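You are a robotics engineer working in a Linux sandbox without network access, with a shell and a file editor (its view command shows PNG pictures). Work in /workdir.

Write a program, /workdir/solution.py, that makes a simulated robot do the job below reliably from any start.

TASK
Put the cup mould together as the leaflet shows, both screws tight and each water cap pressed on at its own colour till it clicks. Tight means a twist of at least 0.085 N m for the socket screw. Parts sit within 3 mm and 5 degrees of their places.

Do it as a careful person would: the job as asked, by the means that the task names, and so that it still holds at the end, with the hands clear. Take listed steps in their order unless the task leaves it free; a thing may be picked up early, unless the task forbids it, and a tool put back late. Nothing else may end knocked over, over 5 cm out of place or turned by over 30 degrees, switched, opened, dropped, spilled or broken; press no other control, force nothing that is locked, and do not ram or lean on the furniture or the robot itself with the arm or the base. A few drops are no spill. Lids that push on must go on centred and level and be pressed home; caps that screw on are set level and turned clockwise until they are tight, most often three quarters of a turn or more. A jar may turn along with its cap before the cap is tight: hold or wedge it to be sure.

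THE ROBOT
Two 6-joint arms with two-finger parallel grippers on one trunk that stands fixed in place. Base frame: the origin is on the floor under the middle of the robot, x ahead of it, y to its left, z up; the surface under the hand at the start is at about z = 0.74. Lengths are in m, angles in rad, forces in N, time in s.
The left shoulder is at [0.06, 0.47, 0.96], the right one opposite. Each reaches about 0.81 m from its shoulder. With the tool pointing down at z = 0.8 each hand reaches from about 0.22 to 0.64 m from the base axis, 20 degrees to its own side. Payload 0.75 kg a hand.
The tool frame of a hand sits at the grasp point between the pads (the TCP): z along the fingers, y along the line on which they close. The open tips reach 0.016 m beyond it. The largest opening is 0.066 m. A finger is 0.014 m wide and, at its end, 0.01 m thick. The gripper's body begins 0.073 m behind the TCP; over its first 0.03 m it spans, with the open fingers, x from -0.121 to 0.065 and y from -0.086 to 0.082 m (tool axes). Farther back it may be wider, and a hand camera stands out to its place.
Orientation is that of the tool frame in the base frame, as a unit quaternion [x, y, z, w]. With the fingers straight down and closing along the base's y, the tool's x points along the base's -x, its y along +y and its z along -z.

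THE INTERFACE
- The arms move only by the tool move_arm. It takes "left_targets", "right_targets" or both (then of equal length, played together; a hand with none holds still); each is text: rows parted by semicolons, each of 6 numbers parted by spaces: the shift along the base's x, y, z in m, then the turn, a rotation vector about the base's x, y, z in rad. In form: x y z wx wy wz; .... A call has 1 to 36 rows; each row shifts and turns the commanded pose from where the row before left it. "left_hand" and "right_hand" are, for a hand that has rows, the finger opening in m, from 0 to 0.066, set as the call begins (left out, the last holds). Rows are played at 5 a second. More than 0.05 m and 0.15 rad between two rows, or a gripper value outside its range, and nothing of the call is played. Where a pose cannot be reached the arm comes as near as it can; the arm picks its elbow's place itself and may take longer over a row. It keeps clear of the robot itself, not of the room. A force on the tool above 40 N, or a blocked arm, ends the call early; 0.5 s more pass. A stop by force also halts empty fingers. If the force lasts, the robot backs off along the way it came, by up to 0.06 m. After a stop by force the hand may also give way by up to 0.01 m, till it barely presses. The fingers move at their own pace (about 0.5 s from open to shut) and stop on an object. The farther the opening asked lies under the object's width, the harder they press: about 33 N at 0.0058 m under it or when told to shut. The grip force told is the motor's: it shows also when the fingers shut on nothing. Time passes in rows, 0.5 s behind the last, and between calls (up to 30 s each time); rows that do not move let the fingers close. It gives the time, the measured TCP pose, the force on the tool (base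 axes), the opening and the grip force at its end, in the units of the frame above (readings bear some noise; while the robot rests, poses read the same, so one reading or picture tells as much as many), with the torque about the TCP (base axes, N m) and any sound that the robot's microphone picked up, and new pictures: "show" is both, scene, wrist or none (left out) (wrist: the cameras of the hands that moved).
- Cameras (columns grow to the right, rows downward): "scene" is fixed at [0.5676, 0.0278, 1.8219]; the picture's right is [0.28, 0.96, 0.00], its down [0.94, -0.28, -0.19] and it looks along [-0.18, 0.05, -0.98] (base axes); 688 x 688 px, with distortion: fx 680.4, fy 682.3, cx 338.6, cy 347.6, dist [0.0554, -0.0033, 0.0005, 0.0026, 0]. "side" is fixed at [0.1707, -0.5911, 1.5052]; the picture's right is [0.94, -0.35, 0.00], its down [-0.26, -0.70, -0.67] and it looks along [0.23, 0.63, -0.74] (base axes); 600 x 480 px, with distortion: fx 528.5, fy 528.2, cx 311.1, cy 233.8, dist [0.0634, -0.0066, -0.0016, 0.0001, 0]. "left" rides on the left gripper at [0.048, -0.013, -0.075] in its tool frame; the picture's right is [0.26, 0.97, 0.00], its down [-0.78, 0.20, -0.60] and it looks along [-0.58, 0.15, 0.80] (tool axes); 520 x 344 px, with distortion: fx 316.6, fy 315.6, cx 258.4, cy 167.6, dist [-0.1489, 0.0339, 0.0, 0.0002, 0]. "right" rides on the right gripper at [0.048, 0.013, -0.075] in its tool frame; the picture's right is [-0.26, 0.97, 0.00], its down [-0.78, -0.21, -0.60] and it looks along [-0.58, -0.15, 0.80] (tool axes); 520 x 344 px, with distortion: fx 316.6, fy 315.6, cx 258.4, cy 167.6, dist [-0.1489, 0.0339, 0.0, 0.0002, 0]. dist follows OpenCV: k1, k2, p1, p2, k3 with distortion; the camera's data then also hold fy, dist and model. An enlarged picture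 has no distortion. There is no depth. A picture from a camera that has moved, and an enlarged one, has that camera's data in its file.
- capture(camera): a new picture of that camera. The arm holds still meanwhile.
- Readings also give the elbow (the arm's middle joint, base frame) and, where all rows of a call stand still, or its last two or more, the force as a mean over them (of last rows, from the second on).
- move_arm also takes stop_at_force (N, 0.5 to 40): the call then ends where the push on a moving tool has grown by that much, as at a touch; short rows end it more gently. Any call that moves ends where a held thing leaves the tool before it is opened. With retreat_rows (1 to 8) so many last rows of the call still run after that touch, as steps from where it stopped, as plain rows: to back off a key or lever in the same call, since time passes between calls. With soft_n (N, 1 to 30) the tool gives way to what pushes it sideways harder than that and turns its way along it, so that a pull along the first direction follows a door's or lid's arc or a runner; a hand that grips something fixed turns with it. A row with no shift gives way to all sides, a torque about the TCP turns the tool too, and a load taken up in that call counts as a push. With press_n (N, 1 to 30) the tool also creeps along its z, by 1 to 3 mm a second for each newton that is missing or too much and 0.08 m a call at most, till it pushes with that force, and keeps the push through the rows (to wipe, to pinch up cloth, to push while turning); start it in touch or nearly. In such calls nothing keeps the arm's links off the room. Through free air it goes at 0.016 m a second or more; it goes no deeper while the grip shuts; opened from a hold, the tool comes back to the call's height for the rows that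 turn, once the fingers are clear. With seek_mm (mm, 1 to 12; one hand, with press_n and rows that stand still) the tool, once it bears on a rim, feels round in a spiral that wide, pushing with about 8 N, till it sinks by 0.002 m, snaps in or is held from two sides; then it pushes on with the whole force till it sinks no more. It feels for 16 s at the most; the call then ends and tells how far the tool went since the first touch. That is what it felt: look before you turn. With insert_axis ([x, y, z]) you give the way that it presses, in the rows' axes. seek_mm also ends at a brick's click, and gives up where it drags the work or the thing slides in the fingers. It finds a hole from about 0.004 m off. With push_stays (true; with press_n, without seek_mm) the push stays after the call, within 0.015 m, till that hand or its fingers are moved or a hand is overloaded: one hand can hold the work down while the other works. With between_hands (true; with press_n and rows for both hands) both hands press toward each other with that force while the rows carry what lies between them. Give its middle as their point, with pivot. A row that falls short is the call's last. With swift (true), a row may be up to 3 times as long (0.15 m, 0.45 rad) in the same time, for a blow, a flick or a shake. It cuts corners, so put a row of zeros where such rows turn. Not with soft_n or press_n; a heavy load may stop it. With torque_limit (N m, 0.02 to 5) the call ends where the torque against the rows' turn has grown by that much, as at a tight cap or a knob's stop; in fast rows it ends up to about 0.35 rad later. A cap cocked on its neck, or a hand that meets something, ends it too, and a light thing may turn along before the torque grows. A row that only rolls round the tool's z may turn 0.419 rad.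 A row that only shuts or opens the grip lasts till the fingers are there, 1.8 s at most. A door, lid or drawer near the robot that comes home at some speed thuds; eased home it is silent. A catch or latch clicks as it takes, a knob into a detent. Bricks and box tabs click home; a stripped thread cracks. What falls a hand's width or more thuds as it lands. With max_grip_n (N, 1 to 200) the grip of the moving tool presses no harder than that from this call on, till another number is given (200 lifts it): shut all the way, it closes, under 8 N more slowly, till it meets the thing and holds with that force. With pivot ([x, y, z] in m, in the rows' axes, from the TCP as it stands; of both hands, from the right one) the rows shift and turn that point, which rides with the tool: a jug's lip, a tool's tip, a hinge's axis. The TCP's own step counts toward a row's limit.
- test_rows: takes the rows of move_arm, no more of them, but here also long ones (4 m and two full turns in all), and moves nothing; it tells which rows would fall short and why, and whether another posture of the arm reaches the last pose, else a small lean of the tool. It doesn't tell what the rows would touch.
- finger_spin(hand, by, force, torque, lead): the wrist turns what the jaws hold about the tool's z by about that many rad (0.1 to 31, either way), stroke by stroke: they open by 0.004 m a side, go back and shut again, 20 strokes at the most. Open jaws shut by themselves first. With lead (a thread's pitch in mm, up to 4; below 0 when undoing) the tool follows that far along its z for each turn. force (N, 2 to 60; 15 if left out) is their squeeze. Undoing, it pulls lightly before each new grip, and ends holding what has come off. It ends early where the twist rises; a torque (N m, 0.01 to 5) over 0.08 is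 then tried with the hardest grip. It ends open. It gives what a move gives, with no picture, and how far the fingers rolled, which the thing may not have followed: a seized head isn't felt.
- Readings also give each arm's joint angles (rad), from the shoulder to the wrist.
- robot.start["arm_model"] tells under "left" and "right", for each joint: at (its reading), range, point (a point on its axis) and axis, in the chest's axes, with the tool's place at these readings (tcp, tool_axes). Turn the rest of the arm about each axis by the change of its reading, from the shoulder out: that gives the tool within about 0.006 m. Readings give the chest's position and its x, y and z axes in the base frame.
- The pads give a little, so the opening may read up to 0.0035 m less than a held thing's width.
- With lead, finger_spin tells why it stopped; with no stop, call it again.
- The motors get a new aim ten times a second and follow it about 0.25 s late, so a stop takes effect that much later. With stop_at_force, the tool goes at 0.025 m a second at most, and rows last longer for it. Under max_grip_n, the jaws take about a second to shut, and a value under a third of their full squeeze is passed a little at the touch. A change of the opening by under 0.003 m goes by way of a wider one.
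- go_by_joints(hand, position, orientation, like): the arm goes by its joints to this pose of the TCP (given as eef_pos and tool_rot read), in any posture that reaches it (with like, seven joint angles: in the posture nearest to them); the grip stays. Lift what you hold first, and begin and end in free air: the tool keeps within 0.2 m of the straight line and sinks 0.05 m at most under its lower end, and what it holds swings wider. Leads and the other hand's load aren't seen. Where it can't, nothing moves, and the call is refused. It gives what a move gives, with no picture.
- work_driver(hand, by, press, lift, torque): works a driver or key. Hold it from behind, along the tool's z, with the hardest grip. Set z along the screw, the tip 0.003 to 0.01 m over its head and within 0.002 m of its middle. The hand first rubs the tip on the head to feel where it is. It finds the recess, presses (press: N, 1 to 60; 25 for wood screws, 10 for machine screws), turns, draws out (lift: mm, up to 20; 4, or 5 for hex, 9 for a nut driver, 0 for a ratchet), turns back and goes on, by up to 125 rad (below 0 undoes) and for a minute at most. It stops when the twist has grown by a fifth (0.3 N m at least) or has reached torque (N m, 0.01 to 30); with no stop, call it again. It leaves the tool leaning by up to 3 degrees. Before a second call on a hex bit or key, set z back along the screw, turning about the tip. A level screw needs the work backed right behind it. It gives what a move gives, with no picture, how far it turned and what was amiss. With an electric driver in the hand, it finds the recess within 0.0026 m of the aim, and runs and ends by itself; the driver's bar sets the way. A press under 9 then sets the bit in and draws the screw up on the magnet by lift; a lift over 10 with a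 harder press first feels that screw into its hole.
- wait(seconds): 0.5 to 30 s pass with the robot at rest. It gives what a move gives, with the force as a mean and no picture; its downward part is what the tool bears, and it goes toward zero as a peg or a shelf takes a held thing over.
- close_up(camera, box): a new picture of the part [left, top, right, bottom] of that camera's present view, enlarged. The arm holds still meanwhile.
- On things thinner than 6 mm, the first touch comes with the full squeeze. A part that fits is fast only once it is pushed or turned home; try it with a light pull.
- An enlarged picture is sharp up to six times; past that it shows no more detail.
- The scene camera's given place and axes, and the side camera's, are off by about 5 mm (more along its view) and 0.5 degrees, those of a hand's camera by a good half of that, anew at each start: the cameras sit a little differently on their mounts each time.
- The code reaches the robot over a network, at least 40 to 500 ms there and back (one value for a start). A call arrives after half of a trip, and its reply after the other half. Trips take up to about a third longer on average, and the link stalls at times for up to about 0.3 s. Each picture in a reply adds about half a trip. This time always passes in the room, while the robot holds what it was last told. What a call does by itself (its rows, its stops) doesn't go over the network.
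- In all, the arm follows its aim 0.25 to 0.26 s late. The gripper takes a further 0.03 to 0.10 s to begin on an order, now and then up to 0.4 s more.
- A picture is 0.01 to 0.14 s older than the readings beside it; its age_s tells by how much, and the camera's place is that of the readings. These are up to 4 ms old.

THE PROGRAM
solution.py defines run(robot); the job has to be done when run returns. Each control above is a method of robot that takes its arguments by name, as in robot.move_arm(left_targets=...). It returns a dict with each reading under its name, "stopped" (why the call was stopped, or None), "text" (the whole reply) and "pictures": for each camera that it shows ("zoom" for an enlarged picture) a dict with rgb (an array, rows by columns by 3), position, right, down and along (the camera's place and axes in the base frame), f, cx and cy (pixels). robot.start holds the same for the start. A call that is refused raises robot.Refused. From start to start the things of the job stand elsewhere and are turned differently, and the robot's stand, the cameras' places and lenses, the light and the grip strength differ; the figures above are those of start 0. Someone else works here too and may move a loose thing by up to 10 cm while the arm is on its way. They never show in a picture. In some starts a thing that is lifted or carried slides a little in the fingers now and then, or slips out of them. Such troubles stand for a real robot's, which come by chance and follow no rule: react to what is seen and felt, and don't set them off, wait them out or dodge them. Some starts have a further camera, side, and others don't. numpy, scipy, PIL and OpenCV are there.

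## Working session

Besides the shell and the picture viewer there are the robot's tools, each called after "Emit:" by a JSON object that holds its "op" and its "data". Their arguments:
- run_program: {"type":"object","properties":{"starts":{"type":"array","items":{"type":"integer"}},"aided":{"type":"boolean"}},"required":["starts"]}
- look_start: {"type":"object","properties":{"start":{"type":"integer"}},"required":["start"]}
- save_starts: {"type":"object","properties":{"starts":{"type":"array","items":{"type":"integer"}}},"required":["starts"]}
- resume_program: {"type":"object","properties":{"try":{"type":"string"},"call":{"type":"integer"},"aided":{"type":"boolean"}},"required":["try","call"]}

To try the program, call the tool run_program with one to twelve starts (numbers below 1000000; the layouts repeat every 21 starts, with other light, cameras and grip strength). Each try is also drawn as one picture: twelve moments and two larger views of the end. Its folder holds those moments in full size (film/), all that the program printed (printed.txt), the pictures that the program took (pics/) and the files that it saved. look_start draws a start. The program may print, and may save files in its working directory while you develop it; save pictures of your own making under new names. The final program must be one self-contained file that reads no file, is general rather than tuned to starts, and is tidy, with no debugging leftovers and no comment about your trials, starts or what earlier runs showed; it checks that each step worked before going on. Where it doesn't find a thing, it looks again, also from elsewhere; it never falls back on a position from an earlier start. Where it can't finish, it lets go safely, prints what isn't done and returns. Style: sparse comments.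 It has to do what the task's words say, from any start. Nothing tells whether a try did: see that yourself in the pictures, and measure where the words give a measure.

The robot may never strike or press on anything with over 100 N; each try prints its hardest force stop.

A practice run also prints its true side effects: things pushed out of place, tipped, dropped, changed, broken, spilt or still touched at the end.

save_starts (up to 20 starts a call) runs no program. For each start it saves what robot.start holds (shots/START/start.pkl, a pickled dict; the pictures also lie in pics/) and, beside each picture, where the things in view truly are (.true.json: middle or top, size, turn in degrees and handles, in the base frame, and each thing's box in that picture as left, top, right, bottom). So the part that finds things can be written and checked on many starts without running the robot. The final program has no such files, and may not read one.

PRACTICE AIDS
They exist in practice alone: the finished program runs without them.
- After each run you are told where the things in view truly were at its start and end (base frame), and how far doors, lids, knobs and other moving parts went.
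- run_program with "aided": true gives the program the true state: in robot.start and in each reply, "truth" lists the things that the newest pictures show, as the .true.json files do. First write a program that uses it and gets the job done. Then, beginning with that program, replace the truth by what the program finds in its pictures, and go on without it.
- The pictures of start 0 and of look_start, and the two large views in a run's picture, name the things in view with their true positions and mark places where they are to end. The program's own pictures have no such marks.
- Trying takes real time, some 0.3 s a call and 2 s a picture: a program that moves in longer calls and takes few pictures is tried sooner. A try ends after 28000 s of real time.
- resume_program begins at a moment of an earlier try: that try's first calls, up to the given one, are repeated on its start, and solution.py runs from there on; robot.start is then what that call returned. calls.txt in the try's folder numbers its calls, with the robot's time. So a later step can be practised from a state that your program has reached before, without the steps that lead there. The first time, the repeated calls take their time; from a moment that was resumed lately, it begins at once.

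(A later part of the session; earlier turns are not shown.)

```bash
cd /workdir; cat src/vision.py src/shapes.py src/parts.py
```

```text
class View:
    """A picture with its lens; T is the camera's pose in the base frame."""

    def __init__(self, picture):
        self.rgb = picture["rgb"]
        self.h, self.w = self.rgb.shape[:2]
        self.light = cv2.GaussianBlur(self.rgb.astype(np.float32) ** 2 / 256, (0, 0), 0.6)
        self.f = np.array([picture["f"], picture.get("fy", picture["f"])])
        self.c = np.array([picture["cx"], picture["cy"]])
        self.dist = picture.get("dist", np.zeros(5))
        axes = np.c_[picture["right"], picture["down"], picture["along"]]
        self.T = pose(Rotation.from_matrix(axes).as_matrix(), picture["position"])
        self.cache = {}
        self.white = np.ones(3)

    @property
    def img(self):
        return np.sqrt(np.sqrt(self.light) + 0.5) * 64

    def columns_and_rows(self, x, y, z):
        """Where points given in the camera's own frame show."""
        z = np.maximum(z, 1e-4)
        x, y = x / z, y / z
        k1, k2, p1, p2, fx, fy, cx, cy = map(float, (*self.dist[:4], *self.f, *self.c))
        if k1:
            r2 = np.minimum(x * x + y * y, 2.0)
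            scale = 1 + r2 * (k1 + k2 * r2) + 2 * p1 * y + 2 * p2 * x
            x, y = x * scale + p2 * r2, y * scale + p1 * r2
        return x * fx + cx, y * fy + cy

    def pixels(self, X):
        return np.stack(self.columns_and_rows(X[..., 0], X[..., 1], X[..., 2]), -1)

    def project(self, X):
        return self.pixels(apply(inv(self.T), X))

    def within(self, uv, margin=3):
        return ((uv > margin) & (uv < (self.w - 1 - margin, self.h - 1 - margin))).all(-1)

    def sample(self, uv, img=None):
        uv = uv.astype(np.float32)
        return cv2.remap(self.img if img is None else img, uv[..., 0], uv[..., 1], cv2.INTER_LINEAR,
                         borderMode=cv2.BORDER_REPLICATE)

    def ridges(self, slack):
        """Per edge direction, how clear an edge lies within about slack pixels, from 0 to 255."""
        if slack not in self.cache:
            self.cache[slack] = (255 * ridge_maps(self.img, slack) + 0.5).astype(np.uint8)
        return self.cache[slack]

    def edges(self):
        return self.ridges(2).max(0) / np.float32(255)

    def discount(self, uv, slack):
        """Takes the edges at these pixels, which belong to other things, as saying nothing."""
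        known = np.zeros((self.h, self.w), np.uint8)
        known[tuple(uv.round().astype(int).T[::-1])] = 1
        self.cache[slack] = np.minimum(self.ridges(slack), 255 - 178 * cv2.dilate(known, np.ones((2 * slack + 1,) * 2)))


def ridge_maps(img, slack):
    gx, gy = cv2.Sobel(img, -1, 1, 0) / 8, cv2.Sobel(img, -1, 0, 1) / 8
    xx, xy, yy = (gx * gx).sum(2), (gx * gy).sum(2), (gy * gy).sum(2)
    disc = cv2.getStructuringElement(cv2.MORPH_ELLIPSE, (2 * (slack // 2) + 1,) * 2)
    maps = []
    for a in np.arange(8) * np.pi / 8:
        c, s = np.float32(np.cos(a)), np.float32(np.sin(a))
        across = np.maximum(xx * c * c + 2 * xy * c * s + yy * s * s, 0)
        g = np.maximum(np.sqrt(across) - 2 * np.sqrt(np.maximum(xx + yy - across, 0)) - 0.7, 0)
        maps.append(cv2.GaussianBlur(cv2.dilate(g / (g + 4), disc), (0, 0), 0.3 + 0.4 * slack))
    return np.array(maps)


def direction_bins(n):
    return np.round(np.arctan2(n[..., 1], n[..., 0]) * 8 / np.pi).astype(int) % 8


def hidden(X, eye, bodies):
    """Which of the points X the bodies, (solids, pose) pairs, hide from the eye."""
    out = np.zeros(len(X), bool)
    D = eye - X
    for solids, T in bodies:
        back = inv(T)
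        for s in solids:
            C = apply(T, (s.lo + s.hi) / 2) - X
            t = np.clip((C * D).sum(1) / (D * D).sum(1), 0, 1)
            near = ~out & (((C - t[:, None] * D) ** 2).sum(1) < ((s.hi - s.lo) ** 2).sum() / 4)
            if near.any():
                out[near] = s.hides(apply(back, X[near]), apply(back, eye))
    return out


def outline(view, solids, T, others=(), spacing=4.0, margin=3):
    """Points and directions, in the body's own frame, of the edges that the camera sees."""
    eye = view.T[:3, 3]
    own = apply(inv(T), eye)
    E = np.vstack([c for s in solids
                   for c in s.curves(own, spacing * np.linalg.norm(own - (s.lo + s.hi) / 2) / view.f[0])])
    X = apply(T, E[:, :3])
    seen = view.within(view.project(X), margin) & (apply(inv(view.T), X)[:, 2] > 0.01)
    seen[seen] = ~hidden(X[seen], eye, [(solids, T), *others])
    return E[seen]


def pixels_and_normals(view, E, T):
    C = inv(view.T) @ T
    uv = view.pixels(apply(C, E[:, :3]))
    d = view.pixels(apply(C, E[:, :3] + 1e-4 * E[:, 3:])) - uv
    d /= np.linalg.norm(d, axis=1)[:, None] + 1e-12
    return uv, np.c_[-d[:, 1], d[:, 0]]


def nearest_edges(view, uv, n, reach):
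    """Signed distance to the likeliest edge from each point, and how clear that edge is (0 to 1)."""
    s = np.arange(-2 * reach - 2, 2 * reach + 3) / 2
    line = uv[:, None] + s[None, :, None] * n[:, None]
    t = 1.5 * np.c_[n[:, 1], -n[:, 0]][:, None]
    left, middle, right = (view.sample(line + k * t, view.light) for k in (-1, 0, 1))
    mean = (left + middle + right) / 3
    across = np.linalg.norm(mean[:, 2:] - mean[:, :-2], axis=2)
    g = np.maximum(across - np.linalg.norm(right - left, axis=2)[:, 1:-1] / 3, 0)
    s, peak = s[2:-2], g[:, 1:-1]
    contrast = peak * 16 / (mean[:, 2:-2].mean(2) + 1) ** 0.75
    clear = contrast / (contrast + 8)
    merit = np.where((peak >= g[:, :-2]) & (peak > g[:, 2:]) & (contrast > 2), clear, 0)
    merit = merit * np.exp(-(s / (0.8 * reach)) ** 2)
    i, k = np.arange(len(uv)), merit.argmax(1)
    a, b, c = g[i, k], g[i, k + 1], g[i, k + 2]
    fine = np.clip(0.5 * (a - c) / np.minimum(a - 2 * b + c, -1e-6), -0.5, 0.5)
    return s[k] + fine / 2, np.where(merit[i, k] > 0, clear[i, k], 0)


def shift_scores(view, E, T, shifts, slack):
    """How well the outline lies on edges for each of the shifts (base axes)."""
    if not len(E):
        return np.zeros(len(shifts))
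    bins = direction_bins(pixels_and_normals(view, E, T)[1])
    X, maps, scores = apply(inv(view.T) @ T, E[:, :3]).T.astype(np.float32), view.ridges(slack), []
    for part in np.array_split((shifts @ view.T[:3, :3]).astype(np.float32), 1 + len(shifts) * len(E) // 30000):
        u, v = view.columns_and_rows(*(X[k] + part[:, k, None] for k in range(3)))
        inside = (u > 0) & (u < view.w - 1) & (v > 0) & (v < view.h - 1)
        index = (bins * view.h + (v + 0.5).astype(np.int32)) * view.w + (u + 0.5).astype(np.int32)
        scores.append((maps.take(index, mode="clip") * inside).sum(1))
    return np.concatenate(scores) / (255 * len(E))


def grid(*axes):
    """All combinations of offsets; each axis is (direction, half range, step)."""
    values = [np.arange(-int(half / step), int(half / step) + 1) * step for _, half, step in axes]
    return np.stack(np.meshgrid(*values), -1).reshape(-1, len(axes)) @ np.array([a[0] for a in axes])


def motion(x, pivot):
    R = rot(x[3:])
    return pose(R, pivot + x[:3] - R @ pivot)


def small_motion(D, point):
    return np.r_[apply(D, point) - point, rotvec(D[:3, :3])]


def scene_outline(view, bodies, fixed, spacing):
    """The seen edges of all bodies, in the base frame."""
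    out = [np.zeros((0, 6))]
    for i, (solids, T) in enumerate(bodies):
        E = outline(view, solids, T, [*bodies[:i], *bodies[i + 1:], *fixed], spacing)
        out.append(np.c_[apply(T, E[:, :3]), E[:, 3:] @ T[:3, :3].T])
    return np.vstack(out)


def align(view, bodies, fixed, pivot, spread, reaches=(6, 4, 3, 2, 2), start=np.zeros(6), spacing=3.0):
    """Moves the bodies as one till their edges lie on the picture's.

    spread is the prior: six deviations (shift, turn about the pivot), or a matrix whose columns are
    the likely errors. Gives the motion, the share of edges found, and the motion's covariance."""
    B = np.diag(spread) if np.ndim(spread) == 1 else spread
    u = np.linalg.lstsq(B, start, rcond=None)[0]
    share, H, E = 0.0, np.eye(B.shape[1]), None
    for k, reach in enumerate(reaches):
        D = motion(B @ u, pivot)
        if E is None or k == len(reaches) - 2:
            E = scene_outline(view, [(s, D @ T) for s, T in bodies], fixed, spacing)
            E = np.c_[apply(inv(D), E[:, :3]), E[:, 3:] @ D[:3, :3]]
        if len(E) < 8:
            break
        uv, n = pixels_and_normals(view, E, D)
        d, w = nearest_edges(view, uv, n, reach)
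        X, eps = apply(D, E[:, :3]), 1e-5
        slope = np.stack([((view.project(X + e * eps) - uv) * n).sum(1) / eps for e in np.eye(3)], 1)
        J = np.c_[slope, np.cross(X - apply(D, pivot), slope)] @ B
        step = np.zeros_like(u)
        for _ in range(5):
            weight = w / (1 + ((d - J @ step) / (0.1 + reach / 4)) ** 2)
            H = (J.T * weight) @ J + np.eye(len(u))
            step = np.linalg.solve(H, J.T @ (weight * d) - u)
        u = u + step
        share = np.mean((w > 0.25) & (np.abs(d - J @ step) < 0.9))
    return motion(B @ u, pivot), share, B @ np.linalg.inv(H) @ B.T




MM = 0.001
TABLE = 0.74


def circle(r, z, step, centre=(0, 0)):
    a = np.linspace(0, 2 * np.pi, max(12, int(2 * np.pi * r / step)), endpoint=False)
    c, s = np.cos(a), np.sin(a)
    return np.c_[centre[0] + r * c, centre[1] + r * s, z + 0 * a, -s, c, 0 * a]


def segment(a, b, step):
    a, b = np.asarray(a, float), np.asarray(b, float)
    length = np.linalg.norm(b - a)
    n = max(1, int(length / step))
    t = (np.arange(n) + 0.5)[:, None] / n
    return np.c_[a + t * (b - a), np.tile((b - a) / length, (n, 1))]


class Turned:
    """A body of revolution: its profile as (radius, height) in mm, and circles drawn on it."""

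    def __init__(self, profile, marks=(), at=(0, 0, 0)):
        self.profile = np.array(profile, float) * MM
        self.marks = np.array(marks, float).reshape(-1, 2) * MM
        self.at = np.array(at, float) * MM
        r, z = self.profile[:, 0].max(), self.profile[:, 1]
        self.lo, self.hi = self.at + [-r, -r, z.min()], self.at + [r, r, z.max()]
        a, b = self.profile[:-1], self.profile[1:]
        rims = np.vstack([np.linspace(p, q, 1 + int(abs(q[1] - p[1]) / 0.004), endpoint=False) for p, q in zip(a, b)])
        self.skin = np.vstack([circle(r, z, 0.006)[:, :3] for r, z in rims]) + self.at
        d = (b - a) / np.linalg.norm(b - a, axis=1)[:, None]
        inward = 0.12 * MM * np.c_[-d[:, 1], d[:, 0]]
        self.walls = a + inward + 0.12 * MM * d, b + inward - 0.12 * MM * d

    def curves(self, eye, step):
        eye = eye - self.at
        rims = np.vstack([self.profile[:-1], self.marks])
        out = [circle(r, z, step) for r, z in rims if r > 0]
        rho, phi = np.hypot(eye[0], eye[1]), np.arctan2(eye[1], eye[0])
        for (r0, z0), (r1, z1) in zip(self.profile[:-1], self.profile[1:]):
            if z1 - z0 < 2.5 * MM:
                continue
            c = (r0 + (r1 - r0) * (eye[2] - z0) / (z1 - z0)) / (rho + 1e-9)
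            for a in (phi + np.arccos(c), phi - np.arccos(c)) if abs(c) < 1 else ():
                u = np.array([np.cos(a), np.sin(a), 0])
                out.append(segment(r0 * u + z0 * UP, r1 * u + z1 * UP, step))
        return [c + np.r_[self.at, 0, 0, 0] for c in out]

    def rests(self):
        """The poses in which it can come to rest on the plane z = 0, other than on its foot; each is about its middle."""
        r, z = self.profile.T
        weights = np.diff(z) * (r[1:] ** 2 + r[:-1] ** 2)
        centre = np.array([0, weights @ (z[1:] + z[:-1]) / 2 / weights.sum()])
        hull, out = ConvexHull(np.r_[self.profile, self.profile * (-1, 1)]), []
        for ends, (nx, nz, offset) in zip(hull.points[hull.simplices], hull.equations):
            if nx > -1e-6 and nz > -0.9 and ((ends - centre) @ (nz, -nx)).prod() < 0:
                R = ry(np.arctan2(nx, -nz))
                out.append(pose(R, (-R[0, 2] * centre[1], 0, -offset)))
        return out

    def gap(self, P):
        """About how far the points lie outside it, hollows and undercuts counted as filled."""
        P = P - self.at
        r, z = np.hypot(P[:, 0], P[:, 1]), P[:, 2]
        steps = self.profile[self.profile[:, 0] > 0]
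        return np.maximum(np.maximum(r - steps[:, :1], z - steps[:, 1:]).min(0), steps[0, 1] - z)

    def hides(self, P, eye):
        P, D = P - self.at, eye - P
        a, b = self.walls
        dz = np.where(np.abs(D[:, 2:]) < 1e-9, 1e-9, D[:, 2:])
        t0, t1 = (a[:, 1] - P[:, 2:]) / dz, (b[:, 1] - a[:, 1]) / dz
        x0, y0 = P[:, :1] + t0 * D[:, :1], P[:, 1:2] + t0 * D[:, 1:2]
        x1, y1, dr = t1 * D[:, :1], t1 * D[:, 1:2], b[:, 0] - a[:, 0]
        A = x1 * x1 + y1 * y1 - dr * dr + 1e-18
        B = x0 * x1 + y0 * y1 - a[:, 0] * dr
        disc = B * B - A * (x0 * x0 + y0 * y0 - a[:, 0] ** 2)
        hit = np.zeros(len(P), bool)
        for sign in (1, -1):
            s = (-B + sign * np.sqrt(np.abs(disc))) / A
            t = t0 + s * t1
            hit |= ((disc > 0) & (s >= 0) & (s <= 1) & (t > 0) & (t < 1)).any(1)
        return hit


class Hull:
    """A convex body given by its corners in mm, with the edges that show and upright holes (x, y, diameter)."""

    def __init__(self, corners, lines=(), holes=(), marks=(), rounded=False):
        corners = np.array(corners, float) * MM
        self.planes = np.unique(ConvexHull(corners).equations.round(9), axis=0)
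        self.lo, self.hi = corners.min(0), corners.max(0)
        self.skin = np.vstack([segment(a, b, 0.006)[:, :3] for a, b in combinations(corners[:8], 2)])
        self.lines = np.array(lines, float).reshape(-1, 2, 3) * MM
        self.holes = np.array(holes, float).reshape(-1, 3) * MM
        self.marks = np.array(marks, float).reshape(-1, 3) * MM
        self.rounded = rounded

    def curves(self, eye, step):
        lines = self.lines
        if self.rounded:
            faces = np.abs(lines.mean(1) @ self.planes[:, :3].T + self.planes[:, 3]) < 1e-7
            front = self.planes @ np.r_[eye, 1] > 0
            lines = lines[(faces & front).any(1) & (faces & ~front).any(1)]
        out = [segment(a, b, step) for a, b in lines]
        return out + [circle(d / 2, self.hi[2], step, (x, y)) for x, y, d in np.vstack([self.holes, self.marks])]

    def gap(self, P):
        return (self.planes[:, :3] @ P.T + self.planes[:, 3:]).max(0)

    def hides(self, P, eye):
        D = eye - P
        depth, rate = P @ self.planes[:, :3].T + self.planes[:, 3] + 0.15 * MM, D @ self.planes[:, :3].T
        t = -depth / np.where(np.abs(rate) < 1e-12, 1e-12, rate)
        t0 = np.maximum(np.where(rate < 0, t, 0).max(1), 0)
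        t1 = np.minimum(np.where(rate >= 0, t, 1).min(1), 1)
        hit = t0 < t1
        A, B = (P + t0[:, None] * D)[:, :2], (P + t1[:, None] * D)[:, :2]
        for x, y, d in self.holes:
            hit &= np.maximum(np.hypot(*(A - (x, y)).T), np.hypot(*(B - (x, y)).T)) > d / 2 + 0.15 * MM
        return hit


def frame(length, width, z, at=(0, 0)):
    return [(at[0] + sx * length / 2, at[1] + sy * width / 2, z) for sx, sy in ((1, 1), (-1, 1), (-1, -1), (1, -1))]


def sides(corners):
    return [(corners[i - 1], corners[i]) for i in range(4)]


def slab(length, width, z0, z1, holes=(), marks=(), at=(0, 0), foot=True):
    top, bottom = frame(length, width, z1, at), frame(length, width, z0, at)
    return Hull(top + bottom, sides(top) + (sides(bottom) + list(zip(top, bottom)) if foot else []), holes, marks)


def bevelled(length, width, z0, z1, bevel, marks=()):
    """A slab with rounded edges, which show only where they bound it."""
    rims = [frame(length - 2 * b, width - 2 * b, z)
            for b, z in ((bevel, z0), (0, z0 + bevel), (0, z1 - bevel), (bevel, z1))]
    return Hull(sum(rims, []), sum(map(sides, rims), []), (), marks, rounded=True)


def smooth(corners):
    edges = {tuple(sorted(e)) for face in ConvexHull(corners).simplices for e in combinations(face, 2)}
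    return Hull(corners, np.array(corners)[sorted(edges)], rounded=True)


def pebble(size, z, r):
    """A box with all its edges rounded; z is the height of its middle."""
    ways = [np.array(d) / np.linalg.norm(d) for d in product((1, 0), repeat=3) if any(d)]
    return smooth([(np.array(size) / 2 - r + r * d) * s + z * UP for d in ways for s in product((1, -1), repeat=3)])


def hexagon(width, z, points=6):
    """Points round a hexagon that has a flat side toward x."""
    a = np.linspace(0, 2 * np.pi, points + 1)
    r = width / 2 / np.cos(a % (np.pi / 3) - np.pi / 6)
    return np.c_[-r * np.sin(a), r * np.cos(a), z + 0 * a]


def socket(width, floor, top, mouth):
    """The edges in a countersunk hexagon socket."""
    foot, rim = hexagon(width, floor), hexagon(width, top - mouth / 2, 24)
    rim[:, 2] += np.hypot(*rim[:, :2].T)
    lines = [*zip(rim, rim[1:]), *zip(foot, foot[1:]), *zip(foot[1:], rim[4::4])]
    return Hull(frame(20, 20, top) + frame(20, 20, top - 0.4), lines, [(0, 0, mouth)])


def pair(x, y, d):
    return [(x, y, d), (-x, -y, d)]


def solid(*profile):
    return [(0, profile[0][1]), *profile, (0, profile[-1][1])]
SCREW_HOLE = (57, 17)
NIPPLE = (112, -36)
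KEY, KEY_FOOT, HOLDER = 108, 4, 45
MASS = {"stripper": 0.15, "cavity": 0.4, "runner": 0.25}
SHEET = [(-210, 0, 10), (210, 0, 10), (210, 145, 267), (-210, 145, 267)]
SHAPES = {
    "core": [Turned(solid((10.8, 0), (12, 1.2), (12, 20), (15, 20), (15, 30), (14, 30), (10.8, 52), (9, 54)))],
    "ring": [Turned([(16.5, 0), (17.9, 0), (19, 1.1), (19, 8.9), (17.9, 10), (16.5, 10), (15.4, 8.9), (15.4, 1.1),
                     (16.5, 0)])],
    "pillar": [Turned(solid((4.5, 0), (6, 1.5), (6, 68), (4.5, 70)))],
    "insert": [Turned(solid((17.7, 0), (19, 1.3), (19, 27.3), (18.5, 27.8), (9, 27.8), (9, 38), (7.5, 40)))],
    "screw": [Turned(solid((2.3, 0), (3, 0.7), (3, 18), (5, 18), (5, 23.5), (4.5, 24)), [(3.3, 24)])],
    "bush": [Turned(solid((4.9, 0), (6, 1.1), (6, 13.5), (12, 13.5), (12, 24.3), (10.8, 25.5)), [(2.9, 25.5)])],
    "collar": [Turned([(13.6, 0), (22.8, 0), (24, 1.2), (24, 10.8), (22.8, 12), (13.6, 12), (12.4, 10.8), (12.4, 1.2),
                       (13.6, 0)])],
    **dict.fromkeys(("red cap", "blue cap"), [Turned(solid((10.9, 0), (10.9, 17.5), (9.5, 17.5), (9.5, 23.6), (6.5, 27)))]),
    "stripper": [slab(170, 52, 0, 10, pair(72, 0, 13.5) + pair(30, 0, 39.6))],
    "cavity": [slab(170, 52, 0, 28, pair(72, 0, 12.9) + pair(30, 0, 38.4) + pair(*SCREW_HOLE, 5.8))],
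    "runner": [slab(170, 52, 0, 14, pair(72, 0, 12.8) + pair(30, 0, 19.3) + pair(*SCREW_HOLE, 6.7) + [(0, 0, 12.4)])],
    "base": [slab(180, 64, 12, 32, pair(72, 0, 12.4) + pair(30, 0, 24.4), foot=False),
             bevelled(269.6, 115.8, 0, 12.15, 1.1, [(s * NIPPLE[0], NIPPLE[1], 33.9) for s in (1, -1)]),
             *[Turned(solid((4.45, 12), (4.45, 27), (3.4, 28)), at=(s * NIPPLE[0], NIPPLE[1], 0)) for s in (1, -1)],
             *[Turned(solid((4.55, 13.9), (2, 14)), at=(s * x, y, 0)) for s in (1, -1)
               for x, y in ((120, 44), (60, -47))]],
    "rack": [slab(230, 28, 2.5, 26, [(-100, 0, 13.8), (-55, 0, 13.8), (-10, 0, 13.6), (35, 0, 7.2), (75, 0, 7.2)],
                  foot=False), slab(254, 28, 0, 2.5, foot=False)],
    "holder": [slab(32, 32, 3, HOLDER, [(0, 0, 8)]), slab(56, 32, 0, 3, marks=pair(21.4, 0, 7), foot=False)],
    "key": [pebble((80.2, 16, 20), KEY - 10, 3.75), smooth([*hexagon(4.85, 0)[1:], *hexagon(4.85, KEY - 20)[1:]])],
    "leaflet": [Hull(SHEET + [(x, 150, 0) for x, _, _ in SHEET[:2]] + [(x, -4, 0) for x, _, _ in SHEET[:2]],
                     sides(SHEET))],
}
THREADED = [Turned(SHAPES["screw"][0].profile / MM, [(3.3, 24), *((3, z) for z in np.arange(1.5, 17, 2.2))])]
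SOCKET = [socket(5.2, 20.4, 24, 6.6)]


def fingers(opening, margin=0.0):
    """Both fingers in the tool frame; with a margin they only serve to hide things."""
    out = []
    for s in (1, -1):
        def rim(x0, x1, y0, y1, z):
            corners = ((x1 + margin, y0 - margin), (x0 - margin, y0 - margin), (x0 - margin, y1 + margin),
                       (x1 + margin, y1 + margin))
            return [np.array((x, s * (opening / MM / 2 + y), z)) for x, y in corners]
        tip, mid = rim(-0.9, 9.1, 0, 1.3, 15.3 + margin), rim(-19, 19.6, 4.7, 24.7, -38)
        lines = [(a, a + (b - a) * k) for a, b, k in zip(tip, mid, (0.8, 1, 0.1, 0.6))] + [tip[:2]]
        out.append(Hull(tip + mid, lines))
        if margin:
            out.append(Hull(mid + rim(-25, 26, 5.5, 24, -44) + rim(-28, 29, 6, 24, -50) + rim(-28, 29, 6, 24, -58)
                            + rim(-22, 22, 6, 26, -75)))
    return out
```

```bash
cd /workdir; cat src/arm.py src/kin.py dev/main.py dev/log.py dev/head.py
```

```text
OPEN = 0.066
PINCH = np.array([0.0041, 0, 0.0125])
TRAVEL = TABLE + 0.185
REACH = 0.596
STAND = (0.17, 0.825)
LOWEST = np.array([-3.0, -1.6, 0.48, -3.0, 0.22, -3.0])
HIGHEST = np.array([3.0, 1.21, 3.0, 3.0, 2.15, 3.0])
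BAND = np.array([1.8, 12.5, 6.5, 2.2, 2.8, 3.0]) * 1e-3
GIVE = np.array([0, 2.1, 1.9, 14, 7.7, 0]) * 1e-3
JERK = np.array([0.8, 2.0, 2.2, 0.9, 1.7, 1.0]) * 1e-3
TICK = 1.534e-3
LOCAL = np.array([0.0005] * 3 + [0.0012] * 3)
ERRORS = np.r_[0.02, 0.012, 0.012, 0.06, 0.04, 0.04, [0.007] * 3, [0.002] * 3, LOCAL]


class Trouble(Exception):
    """A step did not work."""


def lever(r):
    """Carries a small motion, shift and turn, over to a point r away."""
    return np.block([[np.eye(3), np.cross(np.eye(3), r).T], [np.zeros((3, 3)), np.eye(3)]])


def raised(T, height):
    return pose(p=height * UP) @ T


def backed(T, distance):
    return T @ pose(p=-distance * UP)


def spaced(length):
    return np.linspace(0, length, 1 + int(np.ceil(length / 0.015)))


def straight(A, B, step):
    x = small_motion(B @ inv(A), A[:3, 3])
    n = 1 + int(max(np.linalg.norm(x[:3]) / step, np.linalg.norm(x[3:]) / 0.11))
    return [motion(x * k / n, A[:3, 3]) @ A for k in range(1, n + 1)]


class Arm:
    """One arm. It learns its joints' friction from the readings, and where the hand truly is from pictures."""

    def __init__(self, robot, side):
        self.robot, self.side, self.reading = robot, side, robot.start
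        self.load = self.hold = self.grip = self.shown = None
        self.push, self.opening, self.retreat, self.clicks, self.mishaps = 0.0, OPEN, (0, 0), 0, Counter()
        self.aim = fk(side, self.q + 0.7 * self.sag(self.q))
        self.band = BAND.copy()
        self.friction_cov = np.array([np.diag([0.004, b / 5]) ** 2 for b in BAND])
        self.errors, self.cov = np.zeros(18), np.diag(ERRORS ** 2)
        told = pose(Rotation.from_quat(self.read("tool_rot")).as_matrix(), self.read("eef_pos"))
        self.mount = inv(told) @ View(robot.start["pictures"][side]).T

    def read(self, name):
        return self.reading[f"{self.side}_{name}"]

    @property
    def q(self):
        return np.delete(self.read("joint angles"), 2) * JOINT_SIGN[self.side]

    @property
    def width(self):
        return self.read("gripper_width")

    def holds(self, kind):
        return self.load is not None and self.load.kind == kind

    def sag(self, q):
        """How far each joint's aim must lead to bear the weight of the arm and its load, and to push down."""
        T, points, axes = chain(self.side, q)
        load = (MASS.get(self.load.kind, 0) if self.load else 0) - self.push / 9.81
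        masses = ((0.8, points[1:3].mean(0), 1), (0.7, points[2:4].mean(0), 2), (1.2, apply(T, -0.12 * UP), 5),
                  (load, apply(T, PINCH), 5))
        return GIVE * sum(9.81 * m * (np.cross(at - points, UP) * axes).sum(1) * (np.arange(6) <= last)
                          for m, at, last in masses)

    def tool(self, q=None):
        e = self.errors
        T = motion(e[6:12], SHOULDER[self.side]) @ fk(self.side, (self.q if q is None else q) + e[:6])
        return motion(e[12:], T[:3, 3]) @ T

    def held(self):
        return self.tool() @ self.grip

    def nominal(self, T):
        T = T.copy()
        T[..., :3, 3] -= self.errors[12:15]
        T[..., :3, :3] = rot(-self.errors[15:]) @ T[..., :3, :3]
        return inv(motion(self.errors[6:12], SHOULDER[self.side])) @ T

    def joints(self, T):
        return ik(self.side, self.nominal(T)) - self.errors[:6]

    def meets_body(self, T):
        """Whether the hand comes near the robot's stand or the arm's own foot."""
        T, foot = self.nominal(T), SHOULDER[self.side]
        meets, near = np.array(np.linalg.norm(wrist(self.side, T)[..., :2], axis=-1) < 0.2), T[..., 0, 3] < 0.41
        x, y, z = np.moveaxis(apply_each(T[near], hand_points(self.side, OPEN, 30)).astype(np.float32), -1, 0)
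        stand = np.hypot(np.maximum(x - STAND[0], 0), np.maximum(z - STAND[1], 0)) < 0.032
        meets[near] |= (stand | (np.hypot(x - foot[0], y - foot[1]) < 0.125)).any(-1)
        return meets

    def reaches(self, T):
        q = self.joints(T)
        fit = np.array(((q > LOWEST) & (q < HIGHEST)).all(-1) & (q[..., 2] + self.errors[2] > LOWEST[2]))
        fit[fit] = ~self.meets_body(T[fit])
        return fit

    def slopes(self, q, point):
        """How the hand moves at the point with each of the hidden errors."""
        to_point = lever(point - fk(self.side, q)[:3, 3])
        return np.hstack([to_point @ jacobian(self.side, q), lever(point - SHOULDER[self.side]), to_point])

    def learn(self, q, point, x, C):
        """Takes in that the hand was seen x, with covariance C, away from where it was thought to be."""
        H = self.slopes(q, point)
        gain = self.cov @ H.T @ np.linalg.inv(H @ self.cov @ H.T + C)
        self.errors = self.errors + gain @ x
        self.cov = self.cov - gain @ H @ self.cov

    def forget(self, before, after):
        keep = np.r_[np.ones(12), np.full(6, np.exp(-np.linalg.norm(after - before) / 0.5))]
        self.errors, self.cov = self.errors * keep, self.cov * np.outer(keep, keep)
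        J = jacobian(self.side, after) * (after != before) * 0.3 * TICK
        self.cov[12:, 12:] += np.diag((1 - keep[12:] ** 2) * LOCAL ** 2) + J @ J.T

    def call(self, control, **arguments):
        before = self.q
        self.reading = control(**arguments)
        self.clicks += bool(re.search("heard.*(click|snap)", self.reading["text"]))
        self.forget(before, self.q)

    def lose_aim(self):
        """A stop sets the aim to the measured pose, from which the arm sinks as far as friction lets it."""
        self.push = 0.0
        sag = self.sag(self.q)
        self.aim = fk(self.side, self.q + sag - np.clip(sag, -self.band, self.band))
        self.friction_cov[:, 0, 0] = (2 * BAND + 0.005) ** 2

    def play(self, aims, opening=None, **options):
        rows = []
        for T in aims:
            x = small_motion(T @ inv(self.aim), self.aim[:3, 3])
            n = 1 + int(max(np.linalg.norm(x[:3]) / 0.049, np.linalg.norm(x[3:]) / 0.148))
            rows += [" ".join(f"{v:.7f}" for v in x / n)] * n
            self.aim = T
        if opening is not None:
            options[f"{self.side}_hand"] = float(np.clip(opening, 0, OPEN))
        for i in range(0, len(rows), 36):
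            self.call(self.robot.move_arm, **{f"{self.side}_targets": ";".join(rows[i:i + 36])}, **options)
            if self.reading["stopped"] or "out of reach" in self.reading["text"]:
                self.lose_aim()
                raise Trouble(f"the {self.side} arm was stopped: {self.reading['stopped'] or 'out of reach'}")

    def follow(self, path, opening=None, free=True, push=0.0, **options):
        """Goes through these joint angles, each joint's aim leading by what its friction takes, and eases to rest."""
        start = last = self.q
        aims = [ik(self.side, self.aim)]
        command, way = aims[0] - self.sag(start), np.zeros(6)
        self.push = push
        for q in path:
            moves = np.abs(q - last) > 0.3 * TICK
            way = np.where(moves, np.sign(q - last), way)
            last = np.where(moves, q, last)
            command = np.where(moves, q + way * self.band, command)
            aims.append(command + self.sag(last))
        while np.abs(aims[-1] - aims[-2]).max() > 0.004:
            aims.insert(-1, (aims[-1] + aims[-2]) / 2)
        self.play([fk(self.side, q) for q in aims[1:] + aims[-1:]], opening, **options)
        LOG.append((self.side, free, start, last, way, command, self.q, self.band.copy(), len(path)))  #D
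        if free and not push:
            self.learn_friction(command - self.q - way * self.band, way, np.linalg.norm(last - start))

    def learn_friction(self, misses, way, distance):
        command = ik(self.side, self.aim)
        for j, P in enumerate(self.friction_cov):
            P += np.diag([0.003, 0.05 * BAND[j]]) ** 2 * (0.01 + min(distance, 1.5))
            if way[j]:
                h = np.array([1, way[j]])
                gain = P @ h / (h @ P @ h + JERK[j] ** 2)
                command[j] -= gain[0] * misses[j]
                self.band[j] = np.clip(self.band[j] + gain[1] * misses[j], 0.5 * BAND[j], 1.7 * BAND[j])
                P -= np.outer(gain, h @ P)
        self.aim = fk(self.side, command)

    def go(self, poses, opening=None, free=True, **options):
        self.follow([self.joints(T) for T in poses], opening, free, **options)

    def line(self, T, step=0.02, opening=None, free=True, **options):
        self.go(straight(self.tool(), T, step), opening, free, **options)

    def rub(self, point, push, radius, shift=np.zeros(3)):
        """Pushes down while the point slides by shift and circles. Shoulder and elbow keep their aims."""
        joints = [0, 3, 4, 5]
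        J = self.slopes(self.q, point)[:, joints] * np.array([1, 1, 0.3, 0.05, 0.05, 0.08])[:, None]
        steps = np.zeros((6, 3))
        steps[joints] = np.linalg.pinv(J)[:, :3]
        sizes = np.r_[0, 0, 0.5, [1] * 9, 0.5, 0] if radius else np.zeros(3)
        places = [shift * min(1, k / 3) + radius * size * rz(k * np.pi / 4)[:, 0] for k, size in enumerate(sizes)]
        self.follow([self.q + steps @ p for p in places], free=False, push=push)

    def slant(self, point):
        """How the point moves, for each unit that it rises, when the shoulder alone moves."""
        way = self.slopes(self.q, point)[:3, 1]
        return way / way[2]

    def dip(self, point, depth):
        """Lowers the point by the shoulder alone, so that the other joints add no scatter."""
        step = -depth / self.slopes(self.q, point)[2, 1] * np.eye(6)[1]
        self.follow([self.q + k * step for k in (0.5, 1)], free=False)

    def relax(self, opening=None):
        self.push = 0.0
        self.play([fk(self.side, self.q + self.sag(self.q))] * 2, opening)

    def set_fingers(self, opening, **options):
        self.play([self.aim] * 2, opening, **options)

    def settle(self, T, point, slack, tries=10):
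        """Brings the hand to T, within slack at the point, by as few joints as will do: each adds its own scatter."""
        for attempt in range(tries + 1):
            error = small_motion(T @ inv(self.tool()), point) / slack
            if np.linalg.norm(error) < 1 or attempt == tries:
                return attempt
            J = self.slopes(self.q, point)[:, :6] / slack[:, None]
            options = []
            for joints in (list(c) for n in range(1, 7) for c in combinations(range(6), n)):
                step = np.zeros(6)
                step[joints] = np.linalg.lstsq(J[:, joints], error, rcond=None)[0]
                options.append((((error - J @ step) ** 2).sum() + ((J * JERK)[:, joints] ** 2).sum(), step))
            self.follow([self.q + min(options, key=first)[1]])

    def polar(self, T):
        """The wrist's bearing and distance from the shoulder, the tool's height, its heading off that bearing, its lean."""
        x, y, _ = wrist(self.side, T)
        bearing, heading = np.arctan2(y, x), np.arctan2(-T[0, 1], T[1, 1])
        lean = np.arctan2(T[:3, 2] @ rz(heading)[:, 0], -T[2, 2])
        roll = ik(self.side, T)[5]
        return np.array([bearing, np.hypot(x, y), T[2, 3], wrap(heading - bearing + roll) - roll, lean])

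    def from_polar(self, c):
        R = tool_rot(c[0] + c[3], c[4])
        return pose(R, [*(SHOULDER[self.side] + c[1] * rz(c[0])[:, 0] + HAND * R[:, 2])[:2], c[2]])

    def ascent(self, T, height):
        """Poses from T straight up by height, drawn in where that is out of reach."""
        poses = np.array([raised(T, z) for z in spaced(max(height, 0))])
        W = wrist(self.side, self.nominal(poses))
        out, most = np.hypot(W[:, 0], W[:, 1]), np.clip(np.linalg.norm(W[0]), REACH, REACH + 0.002)
        poses[:, :2, 3] -= W[:, :2] * np.maximum(1 - np.sqrt(most ** 2 - W[:, 2] ** 2) / out, 0)[:, None]
        return list(poses)

    def way_up(self, T, lift=0.0, back=0.0):
        """Poses from T up by lift, back along the fingers, and on up to travelling height."""
        way = self.ascent(T, lift)
        way += [backed(way[-1], d) for d in spaced(back)[1:]]
        return way + self.ascent(way[-1], TRAVEL + 0.035 * self.holds("key") - way[-1][2, 3])[1:]

    def sweep(self, *stations):
        poses = []
        for a, b in zip(stations, stations[1:]):
            d = np.abs(b - a)
            n = 1 + int(max(np.hypot(0.7 * d[0], np.hypot(d[1], d[2])) / 0.04, (d[0] + d[3] + d[4]) / 0.13))
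            poses += [self.from_polar(a + (b - a) * k / n) for k in range(1, n + 1)]
        return poses

    def folded(self, bearing):
        """A resting pose near the shoulder; the bearing counts outward."""
        bearing *= np.sign(SHOULDER[self.side][1])
        return pose(tool_rot(bearing), SHOULDER[self.side] + rz(bearing) @ (0.26, 0, 0.02))

    def shadow(self, T, eye):
        """The share of the table that the arm, with its hand at T, hides from the eye."""
        joints = chain(self.side, ik(self.side, T))[1]
        P = np.vstack([np.linspace(a, b, 8) for a, b in zip(joints[1:4], [*joints[2:4], T[:3, 3]])])
        rays = grid((X, 0.24, 0.02), (Y, 0.5, 0.02)) + (0.48, 0, TABLE) - eye
        misses = np.linalg.norm(np.cross(rays[:, None], P - eye), axis=2).min(1) / np.linalg.norm(rays, axis=1)
        return np.mean(misses < 0.07)

    def view(self):
        view = View(self.robot.capture(camera=self.side)["pictures"][self.side])
        view.q, view.told = self.q, view.T
        view.T = self.tool() @ self.mount
        snapshot(self)  #D
        return view

    def enlarge(self, view, point, width):
        """An enlarged picture, about that wide at the point, of the view just taken."""
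        extent = np.array([view.w, view.h]) * np.clip(width / pixel_size(view, point) / view.w, 1 / 6, 1)
        corner = np.clip(view.project(point) - extent / 2, 0, (view.w, view.h) - extent)
        box = [int(b) for b in (*corner, *(corner + extent))]
        near = View(self.robot.close_up(camera=self.side, box=box)["pictures"]["zoom"])
        near.T = view.T @ inv(view.told) @ near.T
        return near

    def own_fingers(self, q=None):
        return fingers(self.width, 1.0), self.tool(q)

    def calibrate_mount(self, views):
        """Finds where the camera truly sits on the hand from the open fingers in its pictures."""
        shape, here = fingers(self.width), np.eye(4)
        shifts, found = grid(*[(e, 0.011, 0.001) for e in np.eye(3)]), []
        for view in views:
            view.T = self.mount
        E = outline(views[0], shape, here)
        start = shifts[sum(shift_scores(view, E, here, shifts, 3) for view in views).argmax()]
        for view in views:
            D = align(view, [(shape, here)], [], self.mount[:3, 3], [0.003] * 3 + [0.005] * 3, start=np.r_[start, 0, 0, 0])[0]
            found.append(small_motion(D, self.mount[:3, 3]))
        self.mount = inv(motion(np.median(found, 0), self.mount[:3, 3])) @ self.mount

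    def lost_load(self):
        return self.width < self.hold.width - 0.0055

    def feel_load(self):
        if self.lost_load():
            raise Trouble(f"the {self.load.kind} has slipped from the fingers")

    def check_grip(self, view):
        """Measures how the part sits in the fingers; if it shows worse than before, it may have slid."""
        self.feel_load()
        thing, tool = self.load, self.tool()
        held, pinch, across = tool @ self.grip, apply(tool, PINCH), tool[:3, 1]
        up = held[:3, 2]
        ahead = np.cross(across, up)
        shifts = [0.0008 * ahead, 0.0001 * across, 0.0006 * up]
        turns = [0.002 * ahead, 0.015 * across, (1e-6 if thing.round else 0.003) * up]
        spread = np.array([np.r_[s, 0, 0, 0] for s in shifts] + [np.r_[0, 0, 0, t] for t in turns]).T

        def fit(reaches, rise=0.0, tilt=0.0):
            T = motion(np.r_[rise * up, tilt * across], pinch) @ held
            D, share, _ = align(view, [(thing.solids, T)], [self.own_fingers()], pinch, spread, reaches, spacing=2.0)
            return share, D @ T

        share, T = fit((3, 2, 2))
        if share < min(self.shown - 0.06, 0.8) or share < 0.55:
            starts = [(rise, 0) for rise in np.arange(0.006, -0.02, -0.003)] + [(0, tilt) for tilt in (-0.14, -0.07, 0.07, 0.14)]
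            other = max((fit((8, 6, 4, 3, 2, 2), *start) for start in starts), key=first)
            log("   wide", round(share, 2), round(other[0], 2), (small_motion(other[1] @ inv(held), pinch) * 1e3).round(1))  #D
            if other[0] > share + 0.06:
                share, T = other
        thing.T, self.grip, self.shown = T, inv(tool) @ T, share
        x = small_motion(inv(self.first_grip) @ self.grip, np.zeros(3))  #D
        log("   in hand", round(share, 2), (x[:3] * 1e3).round(2), np.degrees(x[3:]).round(2))  #D

    def locate(self, view, bodies, hiding=(), doubt=0.0):
        """Finds the hand from where known things show in its picture; doubt is how well they are known."""
        view.T = self.tool(view.q) @ self.mount
        eye, hiding = view.T[:3, 3], [self.own_fingers(view.q), *hiding]
        E = scene_outline(view, bodies, hiding, 7)
        if len(E) < 40:
            return 0.0
        H = self.slopes(view.q, eye)
        prior = 4 * H @ self.cov @ H.T + np.diag([(doubt + 0.0004) ** 2] * 3 + [0.001 ** 2] * 3)
        shift, turn = (np.sqrt(np.trace(prior[k, k]) / 3) for k in (slice(3), slice(3, 6)))
        reach = min(0.04, 1.5 * (shift + 0.2 * turn))
        start, reaches = np.zeros(6), (8, 6, 4, 3, 2, 2)
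        if reach > 0.005:
            right, down, along = view.T[:3, :3].T
            shifts = grid((right, reach, 0.003), (down, reach, 0.003), (along, reach / 2, 0.007))
            fits = []
            for spin in grid((along, min(0.11, 1.5 * turn), 0.035)):
                scores = shift_scores(view, E, motion(np.r_[0, 0, 0, spin], eye), shifts, 6)
                fits.append((scores.max(), np.r_[shifts[scores.argmax()], spin]))
            start, reaches = max(fits, key=first)[1], (14, 12, 10, *reaches)
            prior += np.diag([0.003 ** 2] * 3 + [0.015 ** 2] * 3)
        D, share, C = align(view, bodies, hiding, eye, np.linalg.cholesky(prior), reaches, start)
        x = small_motion(inv(D), eye)
        log("   locate", len(E), round(share, 2), (small_motion(inv(D), self.tool(view.q)[:3, 3]) * 1e3).round(1), round(reach * 1e3, 1))  #D
        if share > 0.55:
            self.learn(view.q, eye, x, C + np.diag([doubt ** 2 + 1e-9] * 3 + [(2 * doubt) ** 2 + 1e-8] * 3))
            view.T = self.tool(view.q) @ self.mount
        return share

UP = np.array([0.0, 0.0, 1.0])
SHOULDER = {"left": np.array([0.06, 0.47, 0.96]), "right": np.array([0.06, -0.47, 0.96])}
JOINT_SIGN = {"left": np.array([-1, 1, 1, -1, 1, -1]), "right": np.ones(6)}
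ELBOW = np.array([0.05955, 0.0, 0.3])
FOREARM, HAND = 0.3, 0.1997


def first(pair):
    return pair[0]


def rot(v):
    return Rotation.from_rotvec(np.asarray(v, float)).as_matrix()


def rotvec(R):
    return Rotation.from_matrix(R).as_rotvec()


def rz(a):
    c, s = np.cos(a), np.sin(a)
    return np.array([[c, -s, 0], [s, c, 0], [0, 0, 1.0]])


def ry(a):
    c, s = np.cos(a), np.sin(a)
    return np.array([[c, 0, s], [0, 1.0, 0], [-s, 0, c]])


def pose(R=np.eye(3), p=(0, 0, 0)):
    T = np.eye(4)
    T[:3, :3], T[:3, 3] = R, p
    return T


def inv(T):
    return pose(T[:3, :3].T, -T[:3, :3].T @ T[:3, 3])


def apply(T, X):
    return np.asarray(X) @ T[:3, :3].T + T[:3, 3]


def apply_each(poses, X):
    return X @ np.swapaxes(poses[..., :3, :3], -1, -2) + poses[..., None, :3, 3]


def wrap(a):
    return (a + np.pi) % (2 * np.pi) - np.pi


def chain(side, q):
    """Tool pose, and a point on and the direction of each joint axis."""
    p, R = SHOULDER[side], np.eye(3)
    points, axes = [], []
    links = (None, ELBOW, FOREARM * UP, None, None, HAND * UP)
    for j, link in enumerate(links):
        pitch = j in (1, 2, 4)
        points.append(p)
        axes.append(R[:, 1 if pitch else 2])
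        R = R @ (ry if pitch else rz)(q[j])
        if link is not None:
            p = p + R @ link
    return pose(R, p), np.array(points), np.array(axes)


def fk(side, q):
    return chain(side, q)[0]


def jacobian(side, q):
    T, points, axes = chain(side, q)
    return np.vstack([np.cross(axes, T[:3, 3] - points).T, axes.T])


def wrist(side, T):
    return T[..., :3, 3] - HAND * T[..., :3, 2] - SHOULDER[side]


def ik(side, T):
    """The joint angles for a pose, or for each in an array of poses."""
    x, y, z = np.moveaxis(wrist(side, T), -1, 0)
    upper, bend = np.linalg.norm(ELBOW), np.arctan2(ELBOW[0], ELBOW[2])
    e = np.arccos(np.clip((x * x + y * y + z * z - upper ** 2 - FOREARM ** 2) / (2 * upper * FOREARM), -1, 1))
    q0 = np.arctan2(y, x)
    q1 = np.arctan2(np.hypot(x, y), z) - np.arctan2(FOREARM * np.sin(e), upper + FOREARM * np.cos(e)) - bend
    q2 = e + bend
    c0, s0, c, s = np.cos(q0), np.sin(q0), np.cos(q1 + q2), np.sin(q1 + q2)
    forearm = np.array([(c0 * c, s0 * c, -s), (-s0, c0, 0 * c), (c0 * s, s0 * s, c)])
    M = np.einsum("ij...,...jk->ik...", forearm, T[..., :3, :3])
    return np.stack([q0, q1, q2, np.arctan2(M[1, 2], M[0, 2]), np.arccos(np.clip(M[2, 2], -1, 1)),
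                     np.arctan2(M[2, 1], -M[2, 0])], -1)


def tool_rot(heading, lean=0.0):
    """Fingers down, the hand camera looking toward heading, the fingers leaning out that way."""
    return rz(heading) @ ry(np.pi - lean)


def run(robot):
    LOGFILE.append(open("log.txt", "w"))
    robot = Counted(robot)
    try:
        job = Job(robot)
        WORLD.append(job.world)
        job.work()
    except Exception:
        traceback.print_exc(file=LOGFILE[0])
        NOTES.append(traceback.format_exc()[-300:])
    log("NOTE end")
    dump()
    LOGFILE[0].close()
    print("\n".join(NOTES[-14:]))


import pickle, time, traceback
np.set_printoptions(precision=4, suppress=True, linewidth=200)
LOG, SNAPS, NOTES, WORLD, DATA = [], [], [], [], []
def dump():
    pickle.dump((LOG, SNAPS), open('log.pkl', 'wb'))
    pickle.dump(DATA, open('data.pkl', 'wb'))
def keep(*d):
    if len(DATA) < 170:
        DATA.append([dict(jpg=cv2.imencode('.jpg', x.rgb, [cv2.IMWRITE_JPEG_QUALITY, 93])[1], T=x.T, f=x.f, c=x.c, dist=x.dist) if isinstance(x, View) else x for x in d])
CALLS = [0, 0.0, time.time(), 0]
LOGFILE = []
def log(*a):
    head = f"[{CALLS[0]} p{CALLS[3]} {CALLS[1]:.0f}s {time.time() - CALLS[2]:.0f}r {time.process_time():.0f}c]"
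    print(head, *a, flush=True, file=LOGFILE[0] if LOGFILE else None)
    if str(a[0]).startswith(("TROUBLE", "NOTE")):
        NOTES.append(head + " " + " ".join(map(str, a))[:110])
def snapshot(arm):
    w = WORLD[0]
    SNAPS.append(dict(p=CALLS[3], side=arm.side, q=arm.q, errors=arm.errors.copy(), cov=arm.cov.copy(), mount=arm.mount, width=arm.width,
                      load=w.things.index(arm.load) if arm.load in w.things else None, grip=arm.grip, tool=arm.tool(),
                      things=[(t.kind, t.T.copy(), t.placed) for t in w.things], corrections=dict(w.corrections)))
TRUTH = {}
def tell_truth(kind):
    for x in TRUTH.get("last", []):
        if {"collar": "locating", "ring": "stripper ring", "red cap": "red water", "blue cap": "blue water"}.get(kind, kind) in x["name"]:
            log("      TRUE", {k: v for k, v in x.items() if k not in ("box", "handles")})
class Late(Exception): pass
class Counted:
    def __init__(s, robot):
        s.robot, s.start, s.Refused = robot, robot.start, robot.Refused
        s.seen = {}
    def __getattr__(s, name):
        def f(**k):
            CALLS[0] += 1
            if time.time() - CALLS[2] > 5400: raise Late()
            r = getattr(s.robot, name)(**k)
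            if r.get("truth"): TRUTH["last"] = r["truth"]
            CALLS[1] = r.get("t", CALLS[1])
            CALLS[3] += bool(r.get("pictures"))
            if name not in ("capture", "close_up"):
                odd = [l for l in r["text"].split("\n") if not l.startswith(("t:", "left_", "right_", "chest", "stops so far")) and "joints allow" not in l]
                if odd: log("      TEXT", " | ".join(odd)[:300])
            for x in r.get("truth") or []:
                if "screw" in x["name"] and x["foot_top_z"][0] > 0.8:
                    key = tuple(np.round(x["centre"][:2], 2)); val = (x["foot_top_z"], x.get("yaw"))
                    if s.seen.get(key) != val and x["foot_top_z"][0] < 0.815: s.seen[key] = val; log("      TRUTH", x["centre"], x["foot_top_z"], x.get("yaw"))
            return r
        return f
import re
from collections import Counter, namedtuple
from functools import lru_cache, partial
from itertools import combinations, product

import cv2
import numpy as np
from scipy.linalg import null_space
from scipy.ndimage import map_coordinates
from scipy.spatial import ConvexHull, cKDTree
from scipy.spatial.transform import Rotation
```

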